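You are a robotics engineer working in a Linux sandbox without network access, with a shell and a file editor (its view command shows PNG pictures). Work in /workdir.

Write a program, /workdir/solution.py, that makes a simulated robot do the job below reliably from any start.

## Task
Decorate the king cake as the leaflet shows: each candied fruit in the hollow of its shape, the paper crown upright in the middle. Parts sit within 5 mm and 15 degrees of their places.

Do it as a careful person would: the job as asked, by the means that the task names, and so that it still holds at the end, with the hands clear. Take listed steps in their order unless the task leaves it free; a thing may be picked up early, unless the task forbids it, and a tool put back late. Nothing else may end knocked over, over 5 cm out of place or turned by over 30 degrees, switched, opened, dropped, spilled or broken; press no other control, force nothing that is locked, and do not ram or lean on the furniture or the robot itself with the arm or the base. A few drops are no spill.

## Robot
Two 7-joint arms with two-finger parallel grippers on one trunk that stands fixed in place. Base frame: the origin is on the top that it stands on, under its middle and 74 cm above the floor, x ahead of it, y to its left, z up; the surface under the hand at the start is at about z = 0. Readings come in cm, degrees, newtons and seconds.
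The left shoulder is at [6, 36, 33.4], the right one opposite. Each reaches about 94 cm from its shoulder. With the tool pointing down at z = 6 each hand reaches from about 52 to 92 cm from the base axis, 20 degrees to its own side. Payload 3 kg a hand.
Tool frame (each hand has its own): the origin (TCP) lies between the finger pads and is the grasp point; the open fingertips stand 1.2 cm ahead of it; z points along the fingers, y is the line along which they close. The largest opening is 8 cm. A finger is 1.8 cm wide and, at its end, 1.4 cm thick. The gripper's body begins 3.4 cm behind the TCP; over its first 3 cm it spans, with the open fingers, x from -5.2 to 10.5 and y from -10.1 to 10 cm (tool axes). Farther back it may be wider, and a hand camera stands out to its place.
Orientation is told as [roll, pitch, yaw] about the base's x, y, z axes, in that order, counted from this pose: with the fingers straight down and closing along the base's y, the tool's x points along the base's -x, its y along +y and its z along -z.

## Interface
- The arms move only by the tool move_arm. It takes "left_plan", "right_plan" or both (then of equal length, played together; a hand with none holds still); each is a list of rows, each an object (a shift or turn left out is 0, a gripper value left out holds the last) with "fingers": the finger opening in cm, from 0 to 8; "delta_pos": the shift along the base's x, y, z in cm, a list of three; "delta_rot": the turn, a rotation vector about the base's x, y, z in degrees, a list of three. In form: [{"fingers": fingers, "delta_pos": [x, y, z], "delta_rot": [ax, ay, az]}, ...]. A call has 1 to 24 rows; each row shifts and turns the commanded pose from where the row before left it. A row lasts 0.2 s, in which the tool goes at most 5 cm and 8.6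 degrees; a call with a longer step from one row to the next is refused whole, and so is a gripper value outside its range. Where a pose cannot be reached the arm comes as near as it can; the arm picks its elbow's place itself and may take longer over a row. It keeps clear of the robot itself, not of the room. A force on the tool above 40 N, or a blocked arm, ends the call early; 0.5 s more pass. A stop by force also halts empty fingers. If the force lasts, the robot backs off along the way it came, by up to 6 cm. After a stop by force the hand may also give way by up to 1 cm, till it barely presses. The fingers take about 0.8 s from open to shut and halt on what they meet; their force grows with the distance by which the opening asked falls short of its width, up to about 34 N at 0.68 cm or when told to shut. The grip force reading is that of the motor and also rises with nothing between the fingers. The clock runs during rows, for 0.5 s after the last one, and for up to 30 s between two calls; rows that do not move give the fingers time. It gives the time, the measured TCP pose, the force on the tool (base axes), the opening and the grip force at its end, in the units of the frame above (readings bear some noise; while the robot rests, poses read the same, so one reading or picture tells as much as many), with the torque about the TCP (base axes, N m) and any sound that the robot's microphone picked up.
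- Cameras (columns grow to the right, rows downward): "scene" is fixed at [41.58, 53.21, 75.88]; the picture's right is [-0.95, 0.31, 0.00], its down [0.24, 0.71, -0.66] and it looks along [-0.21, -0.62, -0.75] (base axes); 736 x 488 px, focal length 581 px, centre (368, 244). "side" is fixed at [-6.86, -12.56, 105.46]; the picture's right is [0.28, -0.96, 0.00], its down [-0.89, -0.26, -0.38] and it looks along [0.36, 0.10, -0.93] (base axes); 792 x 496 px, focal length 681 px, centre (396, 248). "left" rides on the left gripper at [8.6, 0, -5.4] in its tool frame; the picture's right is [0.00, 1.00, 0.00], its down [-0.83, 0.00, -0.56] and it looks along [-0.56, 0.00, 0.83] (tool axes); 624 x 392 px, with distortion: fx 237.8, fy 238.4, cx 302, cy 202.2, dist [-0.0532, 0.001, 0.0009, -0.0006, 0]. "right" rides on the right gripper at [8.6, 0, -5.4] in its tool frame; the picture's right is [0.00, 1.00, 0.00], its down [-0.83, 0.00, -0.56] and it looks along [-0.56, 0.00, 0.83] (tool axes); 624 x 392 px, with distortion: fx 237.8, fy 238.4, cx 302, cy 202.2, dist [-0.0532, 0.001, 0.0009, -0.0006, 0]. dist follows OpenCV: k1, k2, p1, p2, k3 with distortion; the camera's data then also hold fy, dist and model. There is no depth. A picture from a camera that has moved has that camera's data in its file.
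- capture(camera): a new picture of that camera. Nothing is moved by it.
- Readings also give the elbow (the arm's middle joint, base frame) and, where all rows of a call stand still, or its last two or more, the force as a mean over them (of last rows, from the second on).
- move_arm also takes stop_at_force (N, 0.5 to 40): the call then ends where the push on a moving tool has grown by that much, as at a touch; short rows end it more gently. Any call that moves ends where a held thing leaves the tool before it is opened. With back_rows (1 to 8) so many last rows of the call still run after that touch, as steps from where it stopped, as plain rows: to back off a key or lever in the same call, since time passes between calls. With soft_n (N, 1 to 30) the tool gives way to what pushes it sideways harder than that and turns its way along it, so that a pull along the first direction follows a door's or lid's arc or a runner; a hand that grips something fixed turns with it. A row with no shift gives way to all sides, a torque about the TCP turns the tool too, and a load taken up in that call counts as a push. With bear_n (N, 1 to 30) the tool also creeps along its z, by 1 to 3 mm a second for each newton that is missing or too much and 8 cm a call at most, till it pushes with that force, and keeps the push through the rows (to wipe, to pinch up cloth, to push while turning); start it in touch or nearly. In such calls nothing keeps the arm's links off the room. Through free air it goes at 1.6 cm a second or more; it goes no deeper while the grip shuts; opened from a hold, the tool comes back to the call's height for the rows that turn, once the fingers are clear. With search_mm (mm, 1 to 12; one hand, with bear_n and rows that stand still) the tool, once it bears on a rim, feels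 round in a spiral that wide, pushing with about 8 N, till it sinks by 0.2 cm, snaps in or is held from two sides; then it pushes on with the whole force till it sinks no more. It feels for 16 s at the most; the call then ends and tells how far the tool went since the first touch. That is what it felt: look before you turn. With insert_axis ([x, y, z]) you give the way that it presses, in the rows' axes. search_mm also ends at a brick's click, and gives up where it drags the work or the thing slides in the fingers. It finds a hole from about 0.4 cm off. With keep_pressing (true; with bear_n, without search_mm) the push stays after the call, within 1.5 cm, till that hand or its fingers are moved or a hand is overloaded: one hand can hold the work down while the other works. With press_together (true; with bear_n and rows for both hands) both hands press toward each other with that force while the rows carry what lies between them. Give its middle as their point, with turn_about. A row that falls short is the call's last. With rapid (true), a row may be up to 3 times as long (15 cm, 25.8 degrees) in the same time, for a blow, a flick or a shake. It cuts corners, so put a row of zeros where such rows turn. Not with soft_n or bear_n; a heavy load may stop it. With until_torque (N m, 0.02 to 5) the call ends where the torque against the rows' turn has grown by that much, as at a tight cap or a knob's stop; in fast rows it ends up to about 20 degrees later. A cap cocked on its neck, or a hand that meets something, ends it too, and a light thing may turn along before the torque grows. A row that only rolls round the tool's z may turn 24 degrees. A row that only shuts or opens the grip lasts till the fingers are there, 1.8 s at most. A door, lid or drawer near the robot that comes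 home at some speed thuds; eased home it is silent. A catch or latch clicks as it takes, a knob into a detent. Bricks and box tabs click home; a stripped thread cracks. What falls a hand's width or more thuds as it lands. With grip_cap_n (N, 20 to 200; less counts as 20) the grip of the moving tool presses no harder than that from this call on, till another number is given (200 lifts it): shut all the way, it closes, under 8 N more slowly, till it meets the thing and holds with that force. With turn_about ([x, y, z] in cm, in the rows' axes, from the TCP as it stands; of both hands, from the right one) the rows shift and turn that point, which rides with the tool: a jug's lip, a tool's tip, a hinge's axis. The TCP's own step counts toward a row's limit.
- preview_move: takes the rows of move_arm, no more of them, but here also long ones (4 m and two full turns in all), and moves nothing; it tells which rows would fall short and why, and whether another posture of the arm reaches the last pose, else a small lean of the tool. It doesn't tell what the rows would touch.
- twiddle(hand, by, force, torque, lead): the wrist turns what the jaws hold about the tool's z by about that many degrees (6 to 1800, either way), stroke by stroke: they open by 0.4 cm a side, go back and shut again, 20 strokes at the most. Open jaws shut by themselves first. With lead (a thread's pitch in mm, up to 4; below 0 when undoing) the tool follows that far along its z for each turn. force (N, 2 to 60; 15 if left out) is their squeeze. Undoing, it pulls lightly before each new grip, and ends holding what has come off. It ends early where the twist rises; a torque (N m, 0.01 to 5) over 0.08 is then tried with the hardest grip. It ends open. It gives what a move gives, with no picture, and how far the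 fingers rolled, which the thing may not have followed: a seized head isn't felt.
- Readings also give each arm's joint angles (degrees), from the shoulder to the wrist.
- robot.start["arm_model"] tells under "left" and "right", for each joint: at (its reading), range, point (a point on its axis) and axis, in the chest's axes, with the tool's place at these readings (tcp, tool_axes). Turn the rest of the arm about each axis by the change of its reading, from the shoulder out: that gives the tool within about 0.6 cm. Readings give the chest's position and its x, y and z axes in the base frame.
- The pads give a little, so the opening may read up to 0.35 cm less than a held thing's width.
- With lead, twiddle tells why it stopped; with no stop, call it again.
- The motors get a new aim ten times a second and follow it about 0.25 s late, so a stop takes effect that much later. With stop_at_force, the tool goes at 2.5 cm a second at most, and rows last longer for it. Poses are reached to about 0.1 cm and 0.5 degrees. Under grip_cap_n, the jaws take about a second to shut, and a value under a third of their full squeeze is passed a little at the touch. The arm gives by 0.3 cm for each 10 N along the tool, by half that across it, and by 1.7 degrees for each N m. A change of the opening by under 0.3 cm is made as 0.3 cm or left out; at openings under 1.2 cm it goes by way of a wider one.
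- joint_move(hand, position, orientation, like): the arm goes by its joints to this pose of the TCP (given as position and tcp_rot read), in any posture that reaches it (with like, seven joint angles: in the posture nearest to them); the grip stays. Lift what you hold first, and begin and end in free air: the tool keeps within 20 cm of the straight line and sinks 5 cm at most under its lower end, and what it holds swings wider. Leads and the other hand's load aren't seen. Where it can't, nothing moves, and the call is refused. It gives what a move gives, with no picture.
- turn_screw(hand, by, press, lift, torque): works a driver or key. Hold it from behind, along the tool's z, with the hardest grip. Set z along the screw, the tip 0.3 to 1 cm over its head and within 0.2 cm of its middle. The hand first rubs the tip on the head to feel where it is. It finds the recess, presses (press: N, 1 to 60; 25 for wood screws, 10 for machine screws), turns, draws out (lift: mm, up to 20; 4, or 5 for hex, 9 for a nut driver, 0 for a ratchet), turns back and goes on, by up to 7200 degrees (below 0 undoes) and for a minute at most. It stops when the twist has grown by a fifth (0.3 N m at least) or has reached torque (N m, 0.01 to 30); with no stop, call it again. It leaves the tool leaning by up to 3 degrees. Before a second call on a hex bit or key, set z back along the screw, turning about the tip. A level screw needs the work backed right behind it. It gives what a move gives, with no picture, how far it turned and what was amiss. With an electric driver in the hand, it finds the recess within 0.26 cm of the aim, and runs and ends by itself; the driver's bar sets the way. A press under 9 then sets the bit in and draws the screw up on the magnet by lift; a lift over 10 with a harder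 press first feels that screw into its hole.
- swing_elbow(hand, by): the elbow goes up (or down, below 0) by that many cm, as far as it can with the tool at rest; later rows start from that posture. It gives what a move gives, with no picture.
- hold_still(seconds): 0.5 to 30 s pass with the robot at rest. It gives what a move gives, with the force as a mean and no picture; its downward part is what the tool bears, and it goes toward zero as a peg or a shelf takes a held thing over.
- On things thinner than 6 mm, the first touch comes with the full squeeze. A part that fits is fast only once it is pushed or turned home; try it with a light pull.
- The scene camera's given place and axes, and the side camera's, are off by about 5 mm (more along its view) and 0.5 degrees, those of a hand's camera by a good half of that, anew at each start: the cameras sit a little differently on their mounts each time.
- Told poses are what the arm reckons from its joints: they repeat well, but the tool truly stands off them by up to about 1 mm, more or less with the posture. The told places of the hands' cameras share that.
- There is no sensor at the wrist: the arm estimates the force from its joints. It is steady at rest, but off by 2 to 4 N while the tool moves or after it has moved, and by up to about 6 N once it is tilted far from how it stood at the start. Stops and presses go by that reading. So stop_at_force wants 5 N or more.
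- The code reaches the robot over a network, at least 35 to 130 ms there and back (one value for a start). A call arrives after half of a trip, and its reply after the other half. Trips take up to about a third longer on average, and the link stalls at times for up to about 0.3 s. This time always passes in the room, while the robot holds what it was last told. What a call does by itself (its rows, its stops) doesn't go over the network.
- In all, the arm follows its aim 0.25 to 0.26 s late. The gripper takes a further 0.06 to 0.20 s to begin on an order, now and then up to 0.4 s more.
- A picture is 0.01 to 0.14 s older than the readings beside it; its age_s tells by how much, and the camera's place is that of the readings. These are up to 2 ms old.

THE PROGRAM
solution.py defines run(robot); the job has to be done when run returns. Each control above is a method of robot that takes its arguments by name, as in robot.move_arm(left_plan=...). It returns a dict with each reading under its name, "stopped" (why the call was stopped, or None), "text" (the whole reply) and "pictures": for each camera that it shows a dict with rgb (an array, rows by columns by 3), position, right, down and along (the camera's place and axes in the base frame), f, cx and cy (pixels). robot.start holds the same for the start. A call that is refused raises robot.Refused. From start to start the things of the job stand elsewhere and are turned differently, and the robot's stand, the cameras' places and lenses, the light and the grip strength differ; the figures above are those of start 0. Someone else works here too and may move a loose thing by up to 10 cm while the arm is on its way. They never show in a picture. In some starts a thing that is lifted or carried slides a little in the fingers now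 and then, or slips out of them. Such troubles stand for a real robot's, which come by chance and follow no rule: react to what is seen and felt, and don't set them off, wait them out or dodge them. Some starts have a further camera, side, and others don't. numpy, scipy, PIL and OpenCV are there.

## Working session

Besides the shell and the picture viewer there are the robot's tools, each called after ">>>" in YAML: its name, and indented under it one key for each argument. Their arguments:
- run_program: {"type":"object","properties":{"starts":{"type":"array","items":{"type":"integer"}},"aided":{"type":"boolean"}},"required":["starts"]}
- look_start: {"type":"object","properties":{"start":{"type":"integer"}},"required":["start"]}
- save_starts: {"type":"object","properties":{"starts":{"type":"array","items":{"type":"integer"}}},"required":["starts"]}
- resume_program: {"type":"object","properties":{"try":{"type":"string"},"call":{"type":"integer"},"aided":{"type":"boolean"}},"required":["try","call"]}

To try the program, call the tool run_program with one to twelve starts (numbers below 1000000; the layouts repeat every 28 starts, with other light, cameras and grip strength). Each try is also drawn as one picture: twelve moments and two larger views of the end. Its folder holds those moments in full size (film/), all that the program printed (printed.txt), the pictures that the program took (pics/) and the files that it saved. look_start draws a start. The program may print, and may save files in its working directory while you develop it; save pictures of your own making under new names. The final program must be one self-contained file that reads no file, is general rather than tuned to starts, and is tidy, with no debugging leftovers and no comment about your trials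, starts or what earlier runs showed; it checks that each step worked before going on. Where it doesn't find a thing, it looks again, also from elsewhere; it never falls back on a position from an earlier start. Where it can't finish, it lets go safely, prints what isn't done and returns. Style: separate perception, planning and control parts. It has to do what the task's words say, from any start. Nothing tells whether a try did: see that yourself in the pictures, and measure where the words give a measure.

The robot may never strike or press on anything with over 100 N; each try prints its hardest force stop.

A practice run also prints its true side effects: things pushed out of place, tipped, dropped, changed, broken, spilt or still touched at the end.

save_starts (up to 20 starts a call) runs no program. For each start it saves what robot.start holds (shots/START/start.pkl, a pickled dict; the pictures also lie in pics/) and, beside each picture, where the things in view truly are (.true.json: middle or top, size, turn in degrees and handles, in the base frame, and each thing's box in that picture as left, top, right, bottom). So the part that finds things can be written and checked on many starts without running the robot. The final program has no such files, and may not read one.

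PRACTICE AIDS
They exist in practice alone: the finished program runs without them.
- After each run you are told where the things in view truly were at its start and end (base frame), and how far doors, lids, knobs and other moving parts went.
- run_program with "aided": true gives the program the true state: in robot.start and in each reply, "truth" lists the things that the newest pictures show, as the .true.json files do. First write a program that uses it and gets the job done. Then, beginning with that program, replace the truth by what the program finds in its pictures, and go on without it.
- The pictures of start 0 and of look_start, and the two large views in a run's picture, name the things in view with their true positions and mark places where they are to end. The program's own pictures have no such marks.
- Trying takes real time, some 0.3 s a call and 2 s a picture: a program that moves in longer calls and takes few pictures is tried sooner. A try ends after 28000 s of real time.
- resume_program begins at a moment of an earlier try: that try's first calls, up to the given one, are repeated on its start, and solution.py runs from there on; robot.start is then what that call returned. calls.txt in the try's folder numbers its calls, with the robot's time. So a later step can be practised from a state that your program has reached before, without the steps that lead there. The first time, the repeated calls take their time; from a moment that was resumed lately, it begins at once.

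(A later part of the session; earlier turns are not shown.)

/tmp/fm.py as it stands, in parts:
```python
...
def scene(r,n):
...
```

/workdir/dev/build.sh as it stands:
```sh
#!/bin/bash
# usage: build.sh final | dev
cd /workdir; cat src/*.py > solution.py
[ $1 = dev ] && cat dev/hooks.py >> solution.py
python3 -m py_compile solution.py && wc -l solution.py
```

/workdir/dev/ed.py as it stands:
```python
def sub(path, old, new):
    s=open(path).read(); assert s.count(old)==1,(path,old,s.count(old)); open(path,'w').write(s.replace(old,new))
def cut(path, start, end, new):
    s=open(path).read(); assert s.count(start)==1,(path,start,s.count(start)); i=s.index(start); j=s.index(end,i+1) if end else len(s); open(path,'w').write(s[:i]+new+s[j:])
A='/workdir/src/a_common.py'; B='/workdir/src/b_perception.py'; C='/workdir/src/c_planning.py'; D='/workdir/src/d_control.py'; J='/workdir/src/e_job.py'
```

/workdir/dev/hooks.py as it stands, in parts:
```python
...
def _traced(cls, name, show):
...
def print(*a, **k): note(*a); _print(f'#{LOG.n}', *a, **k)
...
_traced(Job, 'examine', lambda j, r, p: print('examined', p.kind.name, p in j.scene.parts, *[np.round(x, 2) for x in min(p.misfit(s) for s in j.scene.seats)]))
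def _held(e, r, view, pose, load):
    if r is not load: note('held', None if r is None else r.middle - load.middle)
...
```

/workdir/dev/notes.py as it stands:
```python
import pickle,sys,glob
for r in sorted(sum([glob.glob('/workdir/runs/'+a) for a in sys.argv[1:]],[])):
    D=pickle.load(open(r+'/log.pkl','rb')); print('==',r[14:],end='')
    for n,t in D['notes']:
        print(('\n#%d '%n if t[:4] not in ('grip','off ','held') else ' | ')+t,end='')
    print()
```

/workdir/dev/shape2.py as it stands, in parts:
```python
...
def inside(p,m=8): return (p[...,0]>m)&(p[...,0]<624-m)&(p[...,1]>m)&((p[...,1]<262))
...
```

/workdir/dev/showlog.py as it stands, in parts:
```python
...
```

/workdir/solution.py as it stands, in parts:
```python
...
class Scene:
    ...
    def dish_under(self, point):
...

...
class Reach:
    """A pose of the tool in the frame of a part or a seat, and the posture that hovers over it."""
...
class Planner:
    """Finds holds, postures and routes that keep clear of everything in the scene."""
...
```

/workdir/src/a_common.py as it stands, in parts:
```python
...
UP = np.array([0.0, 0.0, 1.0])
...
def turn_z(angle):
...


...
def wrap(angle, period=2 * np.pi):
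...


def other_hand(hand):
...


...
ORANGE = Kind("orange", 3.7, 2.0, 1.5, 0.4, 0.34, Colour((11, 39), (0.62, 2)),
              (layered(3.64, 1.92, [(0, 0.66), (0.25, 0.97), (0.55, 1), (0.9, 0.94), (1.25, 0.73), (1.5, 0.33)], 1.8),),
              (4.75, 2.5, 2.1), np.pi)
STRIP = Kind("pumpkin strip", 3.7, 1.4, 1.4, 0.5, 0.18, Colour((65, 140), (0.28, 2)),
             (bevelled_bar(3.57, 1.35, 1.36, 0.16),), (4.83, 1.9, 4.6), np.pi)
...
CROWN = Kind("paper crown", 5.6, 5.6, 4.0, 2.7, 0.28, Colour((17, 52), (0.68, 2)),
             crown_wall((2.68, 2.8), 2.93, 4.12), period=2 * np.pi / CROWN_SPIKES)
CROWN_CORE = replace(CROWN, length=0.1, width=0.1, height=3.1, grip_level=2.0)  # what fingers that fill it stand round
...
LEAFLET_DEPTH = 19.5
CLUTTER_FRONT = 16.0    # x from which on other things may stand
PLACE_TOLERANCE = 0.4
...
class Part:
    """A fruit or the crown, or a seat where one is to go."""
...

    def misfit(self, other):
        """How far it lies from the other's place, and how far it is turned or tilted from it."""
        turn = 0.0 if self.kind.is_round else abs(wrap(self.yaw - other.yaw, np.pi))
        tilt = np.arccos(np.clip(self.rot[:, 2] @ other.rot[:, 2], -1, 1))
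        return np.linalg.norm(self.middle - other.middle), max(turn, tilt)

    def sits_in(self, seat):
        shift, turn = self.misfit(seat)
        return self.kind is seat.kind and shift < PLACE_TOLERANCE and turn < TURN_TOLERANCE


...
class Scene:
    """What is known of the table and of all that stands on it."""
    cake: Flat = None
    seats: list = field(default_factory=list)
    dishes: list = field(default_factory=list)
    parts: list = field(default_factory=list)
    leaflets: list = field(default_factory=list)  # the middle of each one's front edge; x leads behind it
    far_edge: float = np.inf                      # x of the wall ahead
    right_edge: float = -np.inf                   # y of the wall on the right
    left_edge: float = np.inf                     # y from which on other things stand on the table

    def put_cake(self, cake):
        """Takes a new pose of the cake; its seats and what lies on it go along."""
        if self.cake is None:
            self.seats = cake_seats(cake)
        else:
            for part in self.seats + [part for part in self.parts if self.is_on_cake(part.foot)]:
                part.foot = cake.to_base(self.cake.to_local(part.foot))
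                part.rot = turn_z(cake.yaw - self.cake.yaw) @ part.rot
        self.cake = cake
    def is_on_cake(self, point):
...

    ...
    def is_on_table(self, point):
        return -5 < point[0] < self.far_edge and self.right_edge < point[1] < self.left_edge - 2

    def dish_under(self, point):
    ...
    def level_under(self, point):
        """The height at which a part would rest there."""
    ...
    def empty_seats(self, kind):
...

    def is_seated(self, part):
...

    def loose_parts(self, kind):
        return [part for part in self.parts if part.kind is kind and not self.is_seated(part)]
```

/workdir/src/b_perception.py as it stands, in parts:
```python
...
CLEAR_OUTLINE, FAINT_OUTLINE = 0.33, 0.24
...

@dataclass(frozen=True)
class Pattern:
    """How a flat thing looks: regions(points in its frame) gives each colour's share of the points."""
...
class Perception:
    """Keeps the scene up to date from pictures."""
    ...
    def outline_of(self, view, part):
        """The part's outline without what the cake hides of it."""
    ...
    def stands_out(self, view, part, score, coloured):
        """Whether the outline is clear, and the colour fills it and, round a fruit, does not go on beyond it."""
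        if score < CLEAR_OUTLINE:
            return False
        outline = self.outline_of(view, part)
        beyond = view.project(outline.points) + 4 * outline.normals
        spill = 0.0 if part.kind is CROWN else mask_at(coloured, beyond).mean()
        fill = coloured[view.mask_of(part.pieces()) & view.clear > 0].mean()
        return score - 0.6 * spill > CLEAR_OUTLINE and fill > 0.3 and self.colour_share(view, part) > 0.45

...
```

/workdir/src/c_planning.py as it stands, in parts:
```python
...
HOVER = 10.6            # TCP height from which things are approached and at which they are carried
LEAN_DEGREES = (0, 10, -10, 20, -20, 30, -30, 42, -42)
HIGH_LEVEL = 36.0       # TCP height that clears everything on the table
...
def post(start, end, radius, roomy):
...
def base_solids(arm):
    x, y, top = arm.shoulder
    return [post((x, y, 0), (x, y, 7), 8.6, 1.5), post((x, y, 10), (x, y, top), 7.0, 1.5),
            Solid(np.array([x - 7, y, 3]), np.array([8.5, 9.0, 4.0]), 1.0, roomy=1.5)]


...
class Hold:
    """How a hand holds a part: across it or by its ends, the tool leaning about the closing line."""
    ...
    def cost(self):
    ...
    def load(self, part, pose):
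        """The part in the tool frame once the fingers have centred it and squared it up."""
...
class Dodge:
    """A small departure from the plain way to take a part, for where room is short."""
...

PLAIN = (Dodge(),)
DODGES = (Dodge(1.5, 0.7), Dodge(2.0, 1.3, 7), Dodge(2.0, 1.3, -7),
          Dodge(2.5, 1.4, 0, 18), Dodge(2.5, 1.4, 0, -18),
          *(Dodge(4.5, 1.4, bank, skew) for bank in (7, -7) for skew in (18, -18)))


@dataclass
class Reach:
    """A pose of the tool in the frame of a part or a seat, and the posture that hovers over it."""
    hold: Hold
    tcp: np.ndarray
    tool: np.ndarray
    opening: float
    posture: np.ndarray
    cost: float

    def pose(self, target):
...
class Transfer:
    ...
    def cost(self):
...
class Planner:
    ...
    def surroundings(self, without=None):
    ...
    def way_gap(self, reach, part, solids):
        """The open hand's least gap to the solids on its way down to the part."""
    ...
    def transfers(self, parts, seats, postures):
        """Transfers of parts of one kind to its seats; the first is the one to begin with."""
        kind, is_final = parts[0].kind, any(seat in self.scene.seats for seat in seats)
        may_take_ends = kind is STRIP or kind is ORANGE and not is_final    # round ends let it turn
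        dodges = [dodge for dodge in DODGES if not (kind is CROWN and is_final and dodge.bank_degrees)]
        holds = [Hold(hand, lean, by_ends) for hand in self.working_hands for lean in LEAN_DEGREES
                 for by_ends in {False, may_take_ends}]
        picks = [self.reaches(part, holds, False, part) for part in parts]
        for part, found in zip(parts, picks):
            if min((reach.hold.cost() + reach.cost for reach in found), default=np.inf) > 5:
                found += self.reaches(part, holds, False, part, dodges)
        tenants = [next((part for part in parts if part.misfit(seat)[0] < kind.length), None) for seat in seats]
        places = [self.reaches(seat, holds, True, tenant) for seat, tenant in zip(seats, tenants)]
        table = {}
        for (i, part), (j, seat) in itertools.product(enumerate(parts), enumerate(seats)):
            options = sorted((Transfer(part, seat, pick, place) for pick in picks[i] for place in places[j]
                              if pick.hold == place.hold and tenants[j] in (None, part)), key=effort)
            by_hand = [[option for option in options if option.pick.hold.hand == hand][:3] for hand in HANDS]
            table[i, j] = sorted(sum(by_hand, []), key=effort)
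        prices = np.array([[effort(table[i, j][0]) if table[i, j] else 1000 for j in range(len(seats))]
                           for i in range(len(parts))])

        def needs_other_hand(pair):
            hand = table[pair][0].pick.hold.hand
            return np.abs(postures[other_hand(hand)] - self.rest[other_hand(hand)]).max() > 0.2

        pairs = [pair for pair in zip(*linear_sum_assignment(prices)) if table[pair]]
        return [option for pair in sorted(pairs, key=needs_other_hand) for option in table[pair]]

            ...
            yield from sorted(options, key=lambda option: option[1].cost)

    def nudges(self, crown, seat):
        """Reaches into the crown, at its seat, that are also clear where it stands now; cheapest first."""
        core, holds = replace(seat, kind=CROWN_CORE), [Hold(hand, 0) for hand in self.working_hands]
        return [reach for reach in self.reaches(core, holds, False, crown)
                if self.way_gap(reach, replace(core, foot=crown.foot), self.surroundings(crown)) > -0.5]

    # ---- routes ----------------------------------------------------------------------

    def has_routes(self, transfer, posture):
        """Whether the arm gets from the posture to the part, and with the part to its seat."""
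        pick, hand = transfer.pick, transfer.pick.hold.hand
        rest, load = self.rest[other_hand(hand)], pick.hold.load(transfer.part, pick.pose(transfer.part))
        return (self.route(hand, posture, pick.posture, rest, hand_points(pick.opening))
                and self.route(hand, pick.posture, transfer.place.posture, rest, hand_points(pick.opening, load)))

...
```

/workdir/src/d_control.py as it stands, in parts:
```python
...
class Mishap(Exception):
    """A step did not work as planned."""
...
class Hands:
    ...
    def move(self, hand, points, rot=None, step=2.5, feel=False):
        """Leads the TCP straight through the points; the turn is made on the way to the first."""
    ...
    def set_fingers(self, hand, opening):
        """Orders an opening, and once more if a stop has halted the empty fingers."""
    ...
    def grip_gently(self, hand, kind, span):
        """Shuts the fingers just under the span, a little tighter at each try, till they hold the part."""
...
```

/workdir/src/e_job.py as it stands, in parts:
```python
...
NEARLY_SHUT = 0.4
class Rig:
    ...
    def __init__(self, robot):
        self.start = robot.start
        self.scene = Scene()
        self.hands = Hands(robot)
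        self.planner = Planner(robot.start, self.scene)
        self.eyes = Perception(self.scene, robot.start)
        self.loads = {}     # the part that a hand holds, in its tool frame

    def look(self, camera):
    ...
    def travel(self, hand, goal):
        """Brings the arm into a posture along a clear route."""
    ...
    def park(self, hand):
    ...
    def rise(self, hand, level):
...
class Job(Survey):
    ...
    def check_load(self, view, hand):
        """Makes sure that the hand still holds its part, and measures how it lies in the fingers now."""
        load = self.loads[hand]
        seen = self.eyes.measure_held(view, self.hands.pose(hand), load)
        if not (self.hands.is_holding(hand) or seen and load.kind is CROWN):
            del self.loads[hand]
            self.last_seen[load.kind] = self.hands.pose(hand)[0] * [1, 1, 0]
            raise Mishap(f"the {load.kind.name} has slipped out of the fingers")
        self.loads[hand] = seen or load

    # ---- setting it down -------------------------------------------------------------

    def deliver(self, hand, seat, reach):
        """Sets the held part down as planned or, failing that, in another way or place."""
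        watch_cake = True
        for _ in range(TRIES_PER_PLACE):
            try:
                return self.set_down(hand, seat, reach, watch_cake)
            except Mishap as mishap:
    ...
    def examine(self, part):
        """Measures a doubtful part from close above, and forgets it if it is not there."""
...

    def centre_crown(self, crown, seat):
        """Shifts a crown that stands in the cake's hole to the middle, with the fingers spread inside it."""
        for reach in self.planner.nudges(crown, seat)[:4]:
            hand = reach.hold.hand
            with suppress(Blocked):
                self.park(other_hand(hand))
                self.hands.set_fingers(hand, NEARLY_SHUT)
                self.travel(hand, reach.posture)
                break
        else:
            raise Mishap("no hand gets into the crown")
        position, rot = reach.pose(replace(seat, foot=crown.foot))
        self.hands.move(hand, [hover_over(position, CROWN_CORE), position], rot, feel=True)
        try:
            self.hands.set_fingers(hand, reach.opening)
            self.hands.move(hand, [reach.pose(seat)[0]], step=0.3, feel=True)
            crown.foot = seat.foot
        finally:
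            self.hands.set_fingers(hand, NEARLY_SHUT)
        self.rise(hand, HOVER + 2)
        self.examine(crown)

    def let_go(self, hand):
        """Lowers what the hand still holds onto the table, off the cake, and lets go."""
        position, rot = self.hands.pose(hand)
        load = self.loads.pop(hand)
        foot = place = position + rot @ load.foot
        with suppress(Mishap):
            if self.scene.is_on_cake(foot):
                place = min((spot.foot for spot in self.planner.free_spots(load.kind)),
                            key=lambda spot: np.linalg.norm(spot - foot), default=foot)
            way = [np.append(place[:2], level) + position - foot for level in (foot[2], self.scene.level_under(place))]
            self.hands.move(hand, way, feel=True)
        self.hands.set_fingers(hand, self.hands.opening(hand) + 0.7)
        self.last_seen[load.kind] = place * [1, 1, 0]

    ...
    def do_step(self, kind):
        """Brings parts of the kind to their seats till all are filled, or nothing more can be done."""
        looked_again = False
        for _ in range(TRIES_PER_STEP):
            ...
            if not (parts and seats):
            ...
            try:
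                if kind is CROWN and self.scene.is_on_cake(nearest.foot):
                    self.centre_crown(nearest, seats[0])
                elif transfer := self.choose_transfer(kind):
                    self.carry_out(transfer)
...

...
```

View /workdir/dev/t.png

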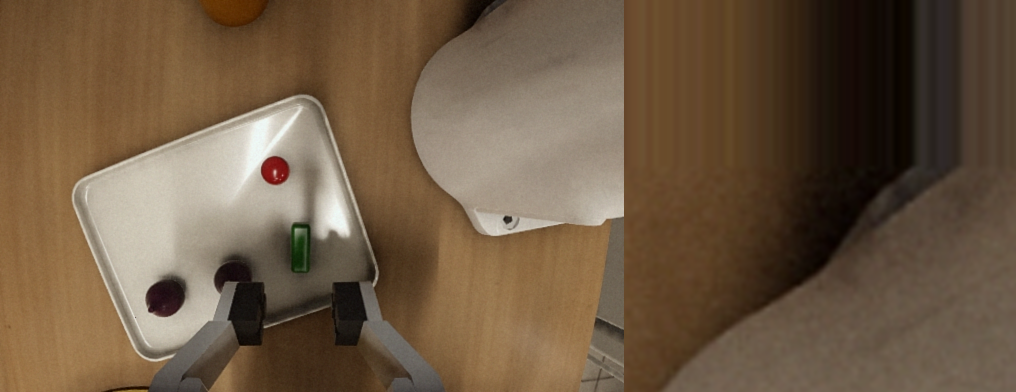

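```bash
cd /workdir && python3 dev/notes.py '039_start214' | cut -c1-150 | tail -8;  python3 dev/notes.py '036_start74' | cut -c1-150 | tail -22; cat runs/038_start214/printed.txt; python3 dev/showlog.py 039_start214 268 310 | grep -v " cap " | cut -c1-215 | sed 's/ [a-z_/]*\/[a-z_]* / /; s/F \[[^]]*\]//'
```

```text
#206 fig r+10 c2 [ 33.73 -18.  ] | grip 2.56 10.1N | off [ 0.01 -0.03  0.  ] 0
#226 cherry l+10 c3 [ 25.7  -20.99] | grip 1.94 9.2N | off [-0.07  0.    0.  ] 0
#246 cherry l+20 c4 [32.78 33.76] | grip 1.94 7.6N | off [0.03 0.07 0.  ] 0
#264 cherry l+30 c6 [27.29 33.52] | grip 1.92 10.3N | off [0.03 0.04 0.  ] 0
#284 paper >spot r+42 c8 [ 24.15 -39.53] | grip 5.34 3.8N | off [ 0.02 -0.01  0.  ] 0
#304 paper  l+30 c11 [28.75 31.95] | grip 5.2 3.6N | off [0.05 0.04 0.  ] 0
#328 The cake is decorated.
#328 pics 122 cpu 92 sim 469.6
#0 fig l+30 c13 [21.16 27.24]
#13 Trying again: the left hand did not get there: it fell short.
#14 fig l+30 c17 [21.14 27.25]
#25 Trying again: the left hand did not get there: it fell short.
#26 fig l+30 c18 [21.14 27.25]
#35 Trying again: the left hand did not get there: it fell short.
#36 fig l+30 c19 [21.14 27.25]
#44 Trying again: the left hand did not get there: it fell short.
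#44 fig>spot l+42 c19 [21.14 27.25]
#54 Trying again: the left hand did not get there: it fell short.
#55 fig>spot l+30 c22 [21.1  27.19]
#68 Trying again: the left hand did not get there: it fell short.
#69 fig l+0 c45 [21.06 27.14]
#73 Trying again: the left hand did not get there: it fell short.
#74 fig>spot l-10 c56 [21.06 27.14] | grip 2.64 9.1N | off [-0.08 -0.13  0.  ] 0
#97 fig r+10 c2 [ 33.65 -18.18] | grip 2.6 6.9N | off [-0.1  -0.06  0.  ] 0
#117 cherry l+10 c3 [ 25.83 -21.01] | grip 1.98 6.7N | off [-0.07  0.    0.  ] 0
#136 cherry l+20 c4 [32.66 33.72] | grip 1.95 5.7N | off [0.   0.04 0.  ] 0
#154 cherry l+30 c6 [27.23 33.49] | grip 1.95 7.8N | off [0.   0.04 0.  ] 0
#174 paper >spot r+42 c8 [ 24.32 -39.61] | grip 5.42 3.1N | off [ 0.06 -0.01  0.  ] 0
#194 paper  l+30 c11 [28.8  31.94] | grip 5.42 2.6N | off [-0.04  0.03  0.  ] 0
#217 The cake is decorated.
Trying again: the left hand did not get there: it fell short.
Trying again: the left hand did not get there: it fell short.
Trying again: the left hand did not get there: it fell short.
The cake is decorated.
268 move_ l 391.1 [27.38, 33.53, 5.06] [-0.2, 30.0, -0.2]  o 3.42 0.0 [7, 4, -2, 168, 5, 38, 1]  
270 move_ l 393.6 [27.47, 33.53, 2.24] [-0.2, 30.0, -0.2]  o 3.42 0.1 [7, 12, -1, 166, 6, 32, 0]  
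272 move_ l 394.6 [27.48, 33.53, 2.24] [-0.2, 29.9, -0.2]  o 1.92 10.3 [7, 12, -1, 166, 6, 32, 0]  
273 move_ l 396.2 [27.4, 33.52, 10.59] [-0.2, 29.8, -0.1]  o 1.92 10.5 [7, -10, -2, 169, 3, 50, 2]  
275 joint l 398.0 [28.78, 15.02, 10.77] [0.1, 30.2, -44.5]  o 1.92 10.4 [42, 3, 0, 152, -1, 55, -1]  
277 move_ l 399.3 [28.83, 15.05, 8.47] [0.1, 30.1, -44.4]  o 1.92 10.2 [42, 7, 1, 152, -1, 51, 0]  
279 move_ l 400.6 [28.83, 15.02, 7.29] [0.1, 30.1, -44.4]  o 1.92 10.6 [42, 10, 1, 151, -1, 49, 0]  
280 move_ l 401.6 [28.83, 15.01, 7.29] [0.1, 30.1, -44.9]  o 2.72 0.0 [42, 10, 1, 151, -2, 49, -1]  
281 move_ l 402.7 [28.78, 15.03, 11.78] [0.1, 30.0, -44.9]  o 2.72 0.1 [42, 2, 1, 152, -1, 57, -1]  
283 joint l 404.8 [30.5, 3.76, 21.0] [0.0, 23.6, -60.1]  o 2.72 0.0 [47, -1, 7, 136, -3, 68, -5]  
285 joint l 416.0 [39.73, 64.27, 35.95] [-0.1, 0.2, 40.0]  o 2.72 0.0 [-38, -20, -2, 135, 0, 64, 0]  
286 move_ r 417.1 [50.04, -36.04, 35.98] [0.0, -0.1, -90.0]  o 6.86 0.2 [-34, -23, 31, 135, 13, 66, 79]  
287 joint r 419.9 [24.41, -39.44, 12.79] [0.0, 42.1, 9.3]  o 6.86 0.1 [-12, -10, 9, 166, -8, 65, -7]  
289 move_ r 422.0 [24.45, -39.63, 5.85] [-0.1, 42.2, -2.8]  o 6.86 0.1 [-14, 7, 6, 164, -6, 51, 0]  
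291 move_ r 424.8 [24.42, -39.54, 4.03] [-0.1, 42.1, 3.8]  o 6.86 0.1 [-13, 11, 6, 164, -11, 47, 0]  
293 move_ r 426.0 [24.42, -39.55, 4.03] [-0.1, 42.1, 3.8]  o 5.34 3.8 [-13, 11, 6, 164, -11, 47, 0]  
294 move_ r 427.6 [24.41, -39.54, 12.83] [-0.1, 41.9, 3.8]  o 5.34 4.1 [-12, -10, 7, 166, -6, 65, -5]  
296 joint r 429.8 [37.61, -27.29, 15.56] [-5.7, 32.7, -4.3]  o 5.34 4.0 [-3, 0, 16, 146, 4, 67, 13]  
297 joint r 433.1 [28.9, 31.86, 12.77] [0.1, 41.9, -29.9]  o 5.34 4.0 [44, 48, 26, 88, 31, 50, 71]  
299 move_ r 434.9 [28.96, 31.85, 5.65] [0.1, 41.9, -29.9]  o 5.34 3.9 [45, 56, 25, 85, 30, 47, 67]  
301 move_ r 436.3 [28.94, 31.8, 4.43] [0.1, 41.9, -29.9]  o 5.34 3.5 [45, 57, 25, 84, 30, 46, 67]  
302 move_ r 437.2 [28.94, 31.8, 4.42] [0.1, 41.9, -29.9]  o 5.95 0.0 [45, 57, 25, 84, 30, 46, 67]  
303 move_ r 439.2 [28.92, 31.8, 13.79] [0.1, 41.9, -30.0]  o 5.95 0.0 [43, 47, 26, 88, 31, 51, 71]  
305 joint r 443.2 [53.78, 0.38, 30.61] [3.3, 24.5, -53.6]  o 5.95 0.0 [4, 11, 29, 112, 23, 59, 74]  
306 joint r 445.1 [49.95, -36.04, 35.96] [0.0, 0.3, -89.9]  o 5.95 0.1 [-35, -24, 32, 135, 14, 66, 78]  
307 move_ l 446.3 [39.75, 64.22, 36.0] [0.2, -0.2, 40.0]  o 6.86 0.1 [-38, -20, -2, 136, -1, 64, 1]  
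308 joint l 447.4 [41.84, 54.4, 31.88] [0.3, 7.2, 27.5]  o 6.86 0.1 [-25, -20, -2, 141, -1, 67, 1]  
309 joint l 449.4 [28.86, 31.87, 12.77] [0.3, 29.9, -9.6]  o 6.86 0.0 [10, -12, 0, 166, 0, 56, 0]  
```

```bash
cd /workdir && python3 dev/showlog.py 036_start74 1 84 | grep -v " cap " | sed 's/ [a-z_/]*\/[a-z_]* / /; s/F \[[^]]*\]//; s/it found no way.*//; s/ o [0-9.]* [0-9.]* / /' | grep -v "^[0-9]* move_ r" | cut -c1-150 | head -64; cat dev/refusals.py
```

```text
1 joint r 274.4 [50.05, -36.03, 36.0] [0.0, 0.2, -90.1]  [-35, -24, 32, 135, 14, 66, 79]  
2 move_ l 275.6 [33.53, 59.14, 36.08] [0.0, 0.2, 130.2]  [-40, -35, 0, 148, 0, 67, 90]  
3 joint l 277.2 [29.89, 54.02, 36.19] [33.3, -6.5, 93.5]  [-50, -30, 22, 141, -10, 94, 64]  
4 joint_move REFUSED [21.2 27.2 10.6] [ -0.  30. -45.] [-84.  47.  99. 172. -54.  73.  30.] 
5 joint l 279.2 [24.12, 46.1, 13.69] [56.9, 34.0, 44.8]  [-62, 7, 56, 156, -31, 83, 46]  
6 joint_move REFUSED [21.2 27.2 10.6] [ -0.  30. -45.] [-84.  47.  99. 172. -54.  73.  30.] 
7 joint l 280.7 [21.17, 37.1, 9.09] [27.8, 48.7, -2.0]  [-72, 24, 77, 164, -41, 76, 37]  
8 joint_move REFUSED [21.2 27.2 10.6] [ -0.  30. -45.] [-84.  47.  99. 172. -54.  73.  30.] 
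9 move_ l 282.8 [21.28, 27.17, 10.65] [0.1, 30.2, -44.9]  [-89, 34, 108, 173, -44, 64, 22]  
11 move_ l 284.7 [21.28, 27.23, 5.16] [-0.1, 30.1, -44.8]  [-55, 7, 81, 174, -25, 38, 8]  
13 move_ l 285.9 [21.27, 27.22, 5.04] [-0.1, 30.0, -44.8]  [-53, 7, 79, 174, -26, 37, 8]  
14 move_ l 287.7 [21.27, 27.24, 12.65] [-0.2, 30.0, -45.0]  [-98, 36, 119, 174, -39, 67, 19]  
15 move_ l 291.1 [21.25, 27.22, 12.63] [-0.3, 30.1, -45.0]  [-97, 36, 119, 173, -39, 67, 19]  
16 joint_move REFUSED [21.2 27.1 10.6] [ -0.  30. -63.] [-77.  59.  95. 172. -65.  87.  26.] 
17 joint_move REFUSED [21.4 27.4 12.4] [ -0.  30. -54.] [-87.  47. 107. 172. -52.  77.  22.] 
18 joint l 292.4 [21.33, 27.33, 12.73] [-0.4, 29.9, -49.5]  [-92, 43, 112, 173, -46, 73, 22]  
19 joint_move REFUSED [21.4 27.4 12.4] [ -0.  30. -54.] [-87.  47. 107. 172. -52.  77.  22.] 
20 move_ l 293.3 [21.4, 27.42, 12.38] [-0.4, 30.0, -54.0]  [-90, 42, 111, 173, -48, 73, 19]  
21 joint_move REFUSED [21.2 27.1 10.6] [ -0.  30. -63.] [-77.  59.  95. 172. -65.  87.  26.] 
22 joint_move REFUSED [21.4 27.4 11.8] [ -0.  30. -58.] [-84.  51. 103. 172. -57.  80.  23.] 
23 move_ l 294.4 [21.39, 27.34, 11.89] [-0.5, 30.0, -58.5]  [-90, 38, 113, 174, -48, 70, 15]  
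24 joint_move REFUSED [21.2 27.1 10.6] [ -0.  30. -63.] [-77.  59.  95. 172. -65.  87.  26.] 
25 move_ l 295.3 [21.38, 27.35, 11.6] [-0.4, 30.0, -59.5]  [-89, 38, 113, 174, -48, 69, 15]  
26 move_ l 296.2 [21.36, 27.33, 12.54] [-0.5, 29.9, -59.5]  [-91, 40, 115, 174, -47, 72, 15]  
27 joint_move REFUSED [24.2 40.8 11. ] [ 12.  61. -51.] [-58.   8.  75. 167. -47.  75.   3.] 
28 joint_move REFUSED [20.9 33.7  9.5] [ -2.  48. -63.] [-74.  24.  95. 170. -47.  73.   9.] 
29 joint_move REFUSED [20.6 30.3 10.5] [ -2.  39. -62.] [-83.  32. 105. 172. -47.  72.  12.] 
30 move_ l 300.1 [20.65, 30.31, 10.55] [-1.8, 39.2, -62.0]  [-84, 31, 107, 172, -46, 71, 11]  
31 joint_move REFUSED [20.9 33.7  9.5] [ -2.  48. -63.] [-74.  24.  95. 170. -47.  73.   9.] 
32 move_ l 301.2 [20.88, 33.71, 9.52] [-1.3, 47.8, -62.5]  [-77, 18, 100, 171, -43, 69, 6]  
33 joint_move REFUSED [24.2 40.8 11. ] [ 12.  61. -51.] [-58.   8.  75. 167. -47.  75.   3.] 
34 joint_move REFUSED [22.2 37.3  9.7] [  3.  55. -59.] [-68.  13.  88. 169. -45.  72.   5.] 
35 move_ l 302.5 [21.9, 36.35, 9.62] [1.9, 52.9, -60.0]  [-72, 12, 94, 170, -43, 69, 3]  
36 move_ l 303.5 [21.87, 36.39, 12.59] [1.8, 52.7, -60.1]  [-88, 25, 108, 170, -47, 82, 6]  
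37 move_ l 306.9 [21.87, 36.4, 12.59] [1.8, 52.9, -60.2]  [-88, 25, 108, 170, -46, 82, 6]  
38 joint l 311.0 [35.97, 53.25, 38.22] [80.1, 38.2, 3.3]  [3, -29, 4, 158, -73, 96, 3]  
39 joint_move REFUSED [21.2 27.1 10.6] [ -0.  30. -75.] [107. -84. -91. 172. -78. 111.  25.] 
40 joint l 313.3 [35.29, 47.37, 29.53] [46.9, 23.1, -22.5]  [51, -53, -40, 165, -74, 100, 13]  
41 joint_move REFUSED [21.2 27.1 10.6] [ -0.  30. -75.] [107. -84. -91. 172. -78. 111.  25.] 
42 joint l 314.9 [32.66, 37.71, 19.41] [24.8, 25.0, -43.3]  [76, -63, -63, 168, -73, 100, 18]  
43 joint_move REFUSED [21.2 27.1 10.6] [ -0.  30. -75.] [107. -84. -91. 172. -78. 111.  25.] 
44 move_ l 316.8 [27.38, 32.77, 15.4] [14.1, 28.8, -57.1]  [76, -47, -58, 174, -62, 81, 12]  
45 move_ l 337.4 [27.41, 32.8, 15.41] [14.0, 28.7, -57.1]  [76, -47, -58, 174, -62, 81, 12]  
46 joint l 338.9 [31.95, 29.33, 20.1] [1.6, 24.3, -14.1]  [82, -55, -70, 157, -42, 85, 40]  
47 joint_move REFUSED [21.4 27.4 10.6] [-0. 42. 30.] [  70.  -67. -101.  171.  -52.   72.   73.] 
48 joint l 341.1 [27.19, 30.39, 13.83] [-0.9, 31.5, 8.2]  [76, -64, -86, 164, -49, 80, 58]  
49 joint_move REFUSED [21.4 27.4 10.6] [-0. 42. 30.] [  70.  -67. -101.  171.  -52.   72.   73.] 
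50 joint l 342.2 [24.29, 29.32, 11.74] [-1.3, 36.3, 18.8]  [72, -65, -93, 168, -51, 76, 66]  
51 joint_move REFUSED [21.4 27.4 10.6] [-0. 42. 30.] [  70.  -67. -101.  171.  -52.   72.   73.] 
52 move_ l 343.9 [21.39, 27.47, 10.61] [0.1, 42.1, 30.3]  [71, -45, -91, 174, -32, 57, 58]  
54 move_ l 345.9 [21.33, 27.34, 10.59] [0.1, 42.0, 30.1]  [71, -47, -92, 174, -34, 58, 59]  
55 move_ l 346.7 [21.31, 27.34, 12.63] [0.0, 41.9, 30.0]  [66, -54, -88, 174, -37, 65, 64]  
56 move_ l 374.7 [21.31, 27.35, 12.62] [0.0, 42.0, 30.1]  [66, -54, -88, 174, -36, 65, 64]  
57 joint_move REFUSED [21.2 27.1 10.6] [ -0.  30. -63.] [104. -63. -86. 171. -67.  90.  27.] 
58 joint_move REFUSED [19.3 27.5 11.3] [ -4.  34. -20.] [ 85. -59. -87. 173. -52.  78.  46.] 
59 joint l 376.1 [19.81, 27.23, 11.89] [-3.9, 37.5, 3.5]  [75, -52, -85, 174, -41, 68, 52]  
60 joint_move REFUSED [19.3 27.5 11.3] [ -4.  34. -20.] [ 85. -59. -87. 173. -52.  78.  46.] 
61 move_ l 377.6 [19.38, 27.48, 11.28] [-4.3, 33.9, -20.1]  [83, -48, -82, 174, -44, 70, 39]  
62 joint_move REFUSED [21.2 27.1 10.6] [ -0.  30. -63.] [104. -63. -86. 171. -67.  90.  27.] 
63 joint_move REFUSED [19.6 27.6 11. ] [ -3.  32. -43.] [ 93. -55. -84. 172. -55.  80.  33.] 
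64 move_ l 379.3 [19.65, 27.56, 11.01] [-3.5, 31.9, -43.3]  [91, -44, -77, 173, -47, 71, 27]  
65 joint_move REFUSED [21.2 27.1 10.6] [ -0.  30. -63.] [104. -63. -86. 171. -67.  90.  27.] 
66 move_ l 380.8 [21.08, 27.14, 10.63] [-0.3, 30.0, -62.3]  [95, -37, -71, 174, -51, 67, 16]  
68 move_ l 382.4 [21.1, 27.02, 10.62] [-0.3, 30.0, -62.4]  [96, -36, -72, 174, -51, 67, 16]  
import pickle,sys,numpy as np
sys.path.insert(0,'dev'); import lib; S=lib.load()
np.set_printoptions(precision=0,suppress=True,linewidth=200)
import glob
rows=[]
for r in sorted(sum([glob.glob('runs/'+a) for a in sys.argv[1:]],[])):
    try: D=pickle.load(open(r+'/log.pkl','rb')); L=D['log']; st=D['start']; arms={h:S.Arm(st,h) for h in S.HANDS}
    except Exception as e: continue
    last=st
    for e in L:
        if e['name']=='joint_move':
            h=e['kw']['hand']; o=S.other_hand(h)
            q0=np.array(last[h+'_joint angles']); q1=np.array(e['kw']['like']); qo=np.array(last[o+'_joint angles'])
            way=np.radians(np.linspace(q0,q1,20))
            c,rad,tcp,tool=arms[h].balls(way); co,ro,_,_=arms[o].balls(np.radians(qo))
            g=(np.linalg.norm(c[:,:,None]-co[0][None,None],axis=3)-rad[:,None]-ro)
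            i=np.unravel_index(g.argmin(),g.shape)
            P=np.concatenate([c,tcp[:,None]+S.HAND_CORNERS@tool.transpose(0,2,1)],1); R=np.append(rad,np.zeros(5))
            pole=[ (s.distance(P.copy())-R) for s in S.room_solids(S.Scene())[1:4]]; base=[(s.distance(P.copy())-R) for s in S.base_solids(arms[o])]
            pm=min(p.min() for p in pole); bm=min(b.min() for b in base)
            ref='refused' in e
            miss=0 if ref else np.linalg.norm(np.array(e['read'][h+'_position'])-e['kw']['position'])
            dq=0 if ref else np.abs(np.array(e['read'][h+'_joint angles'])-q1).max()
            rows.append((ref,g.min(),pm,bm,S.Planner.fold_gaps(c,rad,tcp,tool).min()))
            if ref or miss>.5 or dq>8: print(r[5:],e['n'],'REF' if ref else 'miss %.1f dq %.0f'%(miss,dq),h[0],q0,'->',q1,'tcp',tcp[0],tcp[-1],'gap %.1f'%g.min(),[int(x) for x in i],'pole %.1f base %.1f'%(pm,bm),'fold %.1f'%rows[-1][-1])
        if 'read' in e: last=e['read']
A=np.array(rows); ok=A[A[:,0]==0]
print(len(A),'accepted: smallest gaps',*[np.sort(ok[:,k])[:10].round(1).tolist() for k in (1,2,3,4)],sep='\n')
```

```bash
cd /workdir/dev && cat lib.py && python3 - <<'E'
from ed import *
sub(C,"LEAN_DEGREES = (0, 10, -10, 20, -20, 30, -30, 42, -42)","LEAN_DEGREES = (0, 10, -10, 20, -20, 30, -30, 42, -42, 50)")
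E
cd /workdir; (OMP_NUM_THREADS=1 python3 dev/feas.py 3 17 > /tmp/f1.txt &  OMP_NUM_THREADS=1 python3 dev/feas.py 18 > /tmp/f2.txt; wait); cat /tmp/f1.txt /tmp/f2.txt; cat dev/f1.txt dev/f2.txt | sort -n | grep -E "^(3|17|18) "
```

```text
import types,glob,sys
def load(files=None):
    S=types.ModuleType('S'); sys.modules['S']=S
    for f in sorted(glob.glob('/workdir/src/*.py')):
        exec(compile(open(f).read(),f,'exec'),S.__dict__)
    return S
3 x r+20:4 l+20:4a2 SPOT-pum l+30:5 SPOT-che l+42:6/2 l+50:14a2 | l+10:2 r+0:1a2 r+0:1 | r+0:1 l+42:7 l+0:1a2 | l-10:2 l+30:5 r+20:3 | r+30:14a2/2(f1.5) | 53s
17 r-10:4 r+0:3 SPOT-pum l+30:5a2 SPOT-che l+42:6 l+50:13 | l-20:3 l-10:3 r+0:1 | r+0:1 l+30:6 l+10:2a2 | l-20:4 l+20:5 l+0:1 | r+0:7(f1.5) | 51s
18 l+42:11a2 l-20:5 r-10:5 | r+0:2a2 l+30:8a2 l+0:1 | l+42:11 r+0:1 r-10:2 | l+10:3a2 l-20:3 l+30:6 | SPOT-pap r+42:8/2(f0.0) l-20:11a2(f1.5) | 38s
3 x l-10:4a3/2 l+20:4 SPOT-fig l+30:6 SPOT-ora l+42E:20/2 r+20:3 | r+0:1 l+30:6 l+10:2 | l+0:1 l+0:1 r+0:1 | l-10:2a2 l+30:5 l+42:7 | x x x r+30:14a2/2(f1.5) | 54s
```

```bash
cd /workdir/dev && sed -n '/^class Perception/,/def view/p' ../src/b_perception.py && python3 - <<'E'
from ed import *
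sub(C,"LEAN_DEGREES = (0, 10, -10, 20, -20, 30, -30, 42, -42, 50)","LEAN_DEGREES = (0, 10, -10, 20, -20, 30, -30, 42, 50)")
cut(C,"PLAIN = (Dodge(),)","@dataclass\nclass Reach",'''PLAIN = (Dodge(),)
SNUG = (Dodge(1.5, 0.7),)
BANKED = (Dodge(2.0, 1.3, 7), Dodge(2.0, 1.3, -7))
SKEWED = (Dodge(2.5, 1.4, 0, 18), Dodge(2.5, 1.4, 0, -18),
          *(Dodge(4.5, 1.4, bank, skew) for bank in (7, -7) for skew in (18, -18)))
CROOKED = (Dodge(5.0, 1.7, 0, 35), Dodge(5.0, 1.7, 0, -35), Dodge(8.0, 2.1, 0, 50), Dodge(8.0, 2.1, 0, -50))


def dodges_for(kind, is_final):
    """The dodges that a kind bears. On the way to its seat, none may leave the part askew in the fingers."""
    if kind.is_round:
        return SNUG if kind is CROWN and is_final else SNUG + BANKED
    return SNUG + BANKED + SKEWED + (CROOKED if kind is ORANGE and not is_final else ())


''')
cut(C,"        may_take_ends = kind is STRIP","        tenants = ",'''        holds = [Hold(hand, lean, by_ends) for hand in self.working_hands for lean in LEAN_DEGREES
                 for by_ends in {False, kind is STRIP}]
        picks = [self.reaches(part, holds, False, part) for part in parts]
        for part, found in zip(parts, picks):
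            if min((reach.hold.cost() + reach.cost for reach in found), default=np.inf) > 5:
                found += self.reaches(part, holds, False, part, dodges_for(kind, is_final))
''')
cut(C,"    def nudges(self, crown, seat):","    # ---- routes",'''    def nudges(self, part, seat):
        """Reaches into the crown or round a fruit's top, clear at the seat and where the part is; cheapest first."""
        kind, leans, dodges = (CROWN_CORE, (0,), PLAIN) if part.kind is CROWN else (part.kind, (0, 10, -10), SNUG)
        holds = [Hold(hand, lean) for hand in self.working_hands for lean in leans]
        reaches = self.reaches(replace(seat, kind=kind), holds, False, part, dodges)
        now, solids = replace(seat.shifted_to(part), kind=kind), self.surroundings(part)
        return sorted((reach for reach in reaches if self.way_gap(reach, now, solids) > -0.5),
                      key=lambda reach: reach.cost + reach.hold.cost())

''')
cut(A,"    def misfit(self, other):","    def sits_in",'''    def twist_to(self, other):
        """The least turn about the upright that lines it up with the other."""
        return 0.0 if self.kind.is_round else wrap(other.yaw - self.yaw, np.pi)

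    def shifted_to(self, other):
        return replace(self, foot=other.foot, rot=turn_z(self.twist_to(other)) @ self.rot)

    def misfit(self, other):
        """How far it lies from the other's place, and how far it is turned or tilted from it."""
        tilt = np.arccos(np.clip(self.rot[:, 2] @ other.rot[:, 2], -1, 1))
        return np.linalg.norm(self.middle - other.middle), max(abs(self.twist_to(other)), tilt)

''')
sub(A,'''    def loose_parts(self, kind):
        return [part for part in self.parts if part.kind is kind and not self.is_seated(part)]
''','''    def loose_parts(self, kind):
        return [part for part in self.parts if part.kind is kind and not self.is_seated(part)]

    def near_misses(self, kind):
        """Parts that lie in the right hollow, or the crown in the cake's hole, but not well; each with its seat."""
        return [(part, seat) for part in self.loose_parts(kind) for seat in self.empty_seats(kind)
                if part.misfit(seat)[0] < (CROWN.width / 2 if kind is CROWN else 0.75)]
''')
sub(A,'''    left_edge: float = np.inf                     # y from which on other things stand on the table
''','''    left_edge: float = np.inf                     # y from which on other things stand on the table
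    arm_feet: tuple = ()                          # where the arms stand on the table
''')
sub(A,'''        return -5 < point[0] < self.far_edge and self.right_edge < point[1] < self.left_edge - 2
''','''        return (-5 < point[0] < self.far_edge and self.right_edge < point[1] < self.left_edge - 2
                and all(np.linalg.norm(point[:2] - foot) > ARM_FOOT_RADIUS + 1 for foot in self.arm_feet))
''')
sub(A,"CLUTTER_FRONT = 16.0 ","ARM_FOOT_RADIUS = 8.6\nCLUTTER_FRONT = 16.0 ")
sub(C,"post((x, y, 0), (x, y, 7), 8.6, 1.5)","post((x, y, 0), (x, y, 7), ARM_FOOT_RADIUS, 1.5)")
sub(J,'''        self.eyes = Perception(self.scene, robot.start)
''','''        self.eyes = Perception(self.scene, robot.start)
        self.scene.arm_feet = tuple(arm.shoulder[:2] for arm in self.planner.arms.values())
''')
sub(B,'''        if score < CLEAR_OUTLINE:
            return False
        outline = self.outline_of(view, part)
''','''        outline = self.outline_of(view, part)
        if score < CLEAR_OUTLINE or outline.share < 0.25:
            return False
''')
cut(J,"    def centre_crown(self, crown, seat):","    def let_go",'''    def nudge(self, part, seat):
        """Shifts and turns a part into its place without lifting it: a fruit by its top, the crown from inside."""
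        kind = part.kind
        for reach in self.planner.nudges(part, seat)[:4]:
            hand, loose = reach.hold.hand, NEARLY_SHUT if kind is CROWN else reach.opening
            with suppress(Blocked):
                self.park(other_hand(hand))
                self.hands.set_fingers(hand, loose)
                self.travel(hand, reach.posture)
                break
        else:
            raise Mishap(f"no hand gets at the {kind.name}")
        position, rot = reach.pose(seat.shifted_to(part))
        with suppress(Mishap):
            self.hands.move(hand, [np.append(position[:2], self.hands.aims[hand][0][2]), position], rot, feel=True)
            if kind is CROWN:
                self.hands.set_fingers(hand, reach.opening)
            else:
                self.hands.grip_gently(hand, kind, kind.width)
            position, rot = reach.pose(seat)
            self.hands.move(hand, [position], rot, step=0.3, feel=True)
            part.foot = seat.foot
        self.hands.set_fingers(hand, loose)
        self.rise(hand, HOVER + 2)
        self.examine(part)

''')
sub(J,'''            del self.loads[hand]
            self.last_seen[load.kind] = self.hands.pose(hand)[0] * [1, 1, 0]
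            raise''','''            del self.loads[hand]
            self.track_fall(load.kind, self.hands.pose(hand)[0] * [1, 1, 0])
            raise''')
sub(J,'''        self.loads[hand] = seen or load
''','''        self.loads[hand] = seen or load

    def track_fall(self, kind, point):
        """Notes where a part fell. On the cake, where no search would find it, it is looked for at once."""
        self.last_seen[kind] = point
        if self.scene.is_on_cake(point):
            part = Part(kind, point + self.scene.level_under(point) * UP, np.eye(3))
            self.scene.parts.append(part)
            self.examine(part)
''')
sub(J,'''                if kind is CROWN and self.scene.is_on_cake(nearest.foot):
                    self.centre_crown(nearest, seats[0])
''','''                if near_misses := self.scene.near_misses(kind):
                    self.nudge(*near_misses[0])
''')
E
cd /workdir; dev/build.sh dev; grep -n "is_on_table" src/*.py | head; sed -n '/^class Outline/,/def scores/p' src/b_perception.py
```

```text
class Perception:
    """Keeps the scene up to date from pictures."""

    def __init__(self, scene, start):
        self.scene = scene
        self.corrections = {camera: np.zeros(6) for camera in start["pictures"]}
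        self.casts = {camera: [] for camera in start["pictures"]}
        self.sightings = []     # view, point in the cake's frame and pixel, for the hand cameras' calibration

    def view(self, picture, camera, reply):
2138 solution.py
src/a_common.py:263:    def is_on_table(self, point):
src/b_perception.py:506:            if not (0.3 < moments["m00"] / size < 2.5 and self.scene.is_on_table(guess.foot)
class Outline:
    """Points of a thing that lie on its outline in a view, with the outward normals in the picture."""
    view: View
    colour: Colour
    points: np.ndarray
    normals: np.ndarray
    share: float            # how much of the whole outline they stand for
    decoy: Colour = None    # edges against this colour may belong to something else

    @classmethod
    def of(cls, view, pieces, colour, count=48):
        """The outline of a body of convex pieces, as far as the picture shows it."""
        points, normals = [], []
        for piece in pieces:
            pixels = view.project(piece)
            loop = cv2.convexHull(np.float32(pixels), returnPoints=False)[:, 0]
            loop = np.append(loop, loop[0])
            sides = np.diff(pixels[loop], axis=0)
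            run = np.append(0, np.cumsum(np.linalg.norm(sides, axis=1) + 1e-6))
            stations = np.linspace(0, run[-1], 2 * max(count // len(pieces), 10) + 1)[1::2]
            points.append(np.column_stack([np.interp(stations, run, axis) for axis in piece[loop].T]))
            normals.append((sides[:, ::-1] * [1, -1] / np.diff(run)[:, None])[np.searchsorted(run, stations) - 1])
        points, normals = np.vstack(points), np.vstack(normals)
        whole = cls(view, colour, points, normals, 1.0)
        if len(pieces) > 1:
            whole = replace(whole.only(~mask_at(view.mask_of(pieces), view.project(points) + 2 * normals)), share=1.0)
        return whole.only(view.shows(view.project(whole.points) + whole.normals))

    def only(self, keep):
        return replace(self, points=self.points[keep], normals=self.normals[keep],
                       share=self.share * keep.sum() / max(len(keep), 1))

    def scores(self, shifts, blur):
```

```bash
cd /workdir && python3 - <<'E'
import sys; sys.path.insert(0,'dev')
from ed import *
sub('dev/hooks.py',"def _held(","_traced(Job, 'nudge', lambda j, r, p, s: print('nudged', p.kind.name))\ndef _held(")
E
dev/build.sh dev && cat > /tmp/bench.py <<'E'

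_plain_reaches = Planner.reaches
def _reaches(self, target, holds, placing, without, dodges=PLAIN):
    if not placing and target.kind is ORANGE and target.foot[0] > 24 and target.foot[2] < 1 and self.scene.dish_under(target.foot):
        dodges = CROOKED[2:]
    return _plain_reaches(self, target, holds, placing, without, dodges)
Planner.reaches = _reaches
_plain_release = Reach.release_pose
def _release(self, load, seat):
    p, r = _plain_release(self, load, seat)
    return p + (0.58 * seat.rot[:, 0] if seat.kind is STRIP and seat.foot[2] > 4 and seat.foot[0] < 33 else 0), r
Reach.release_pose = _release
E
cat /tmp/bench.py >> solution.py; python3 -m py_compile solution.py
```

```text
2139 solution.py
```

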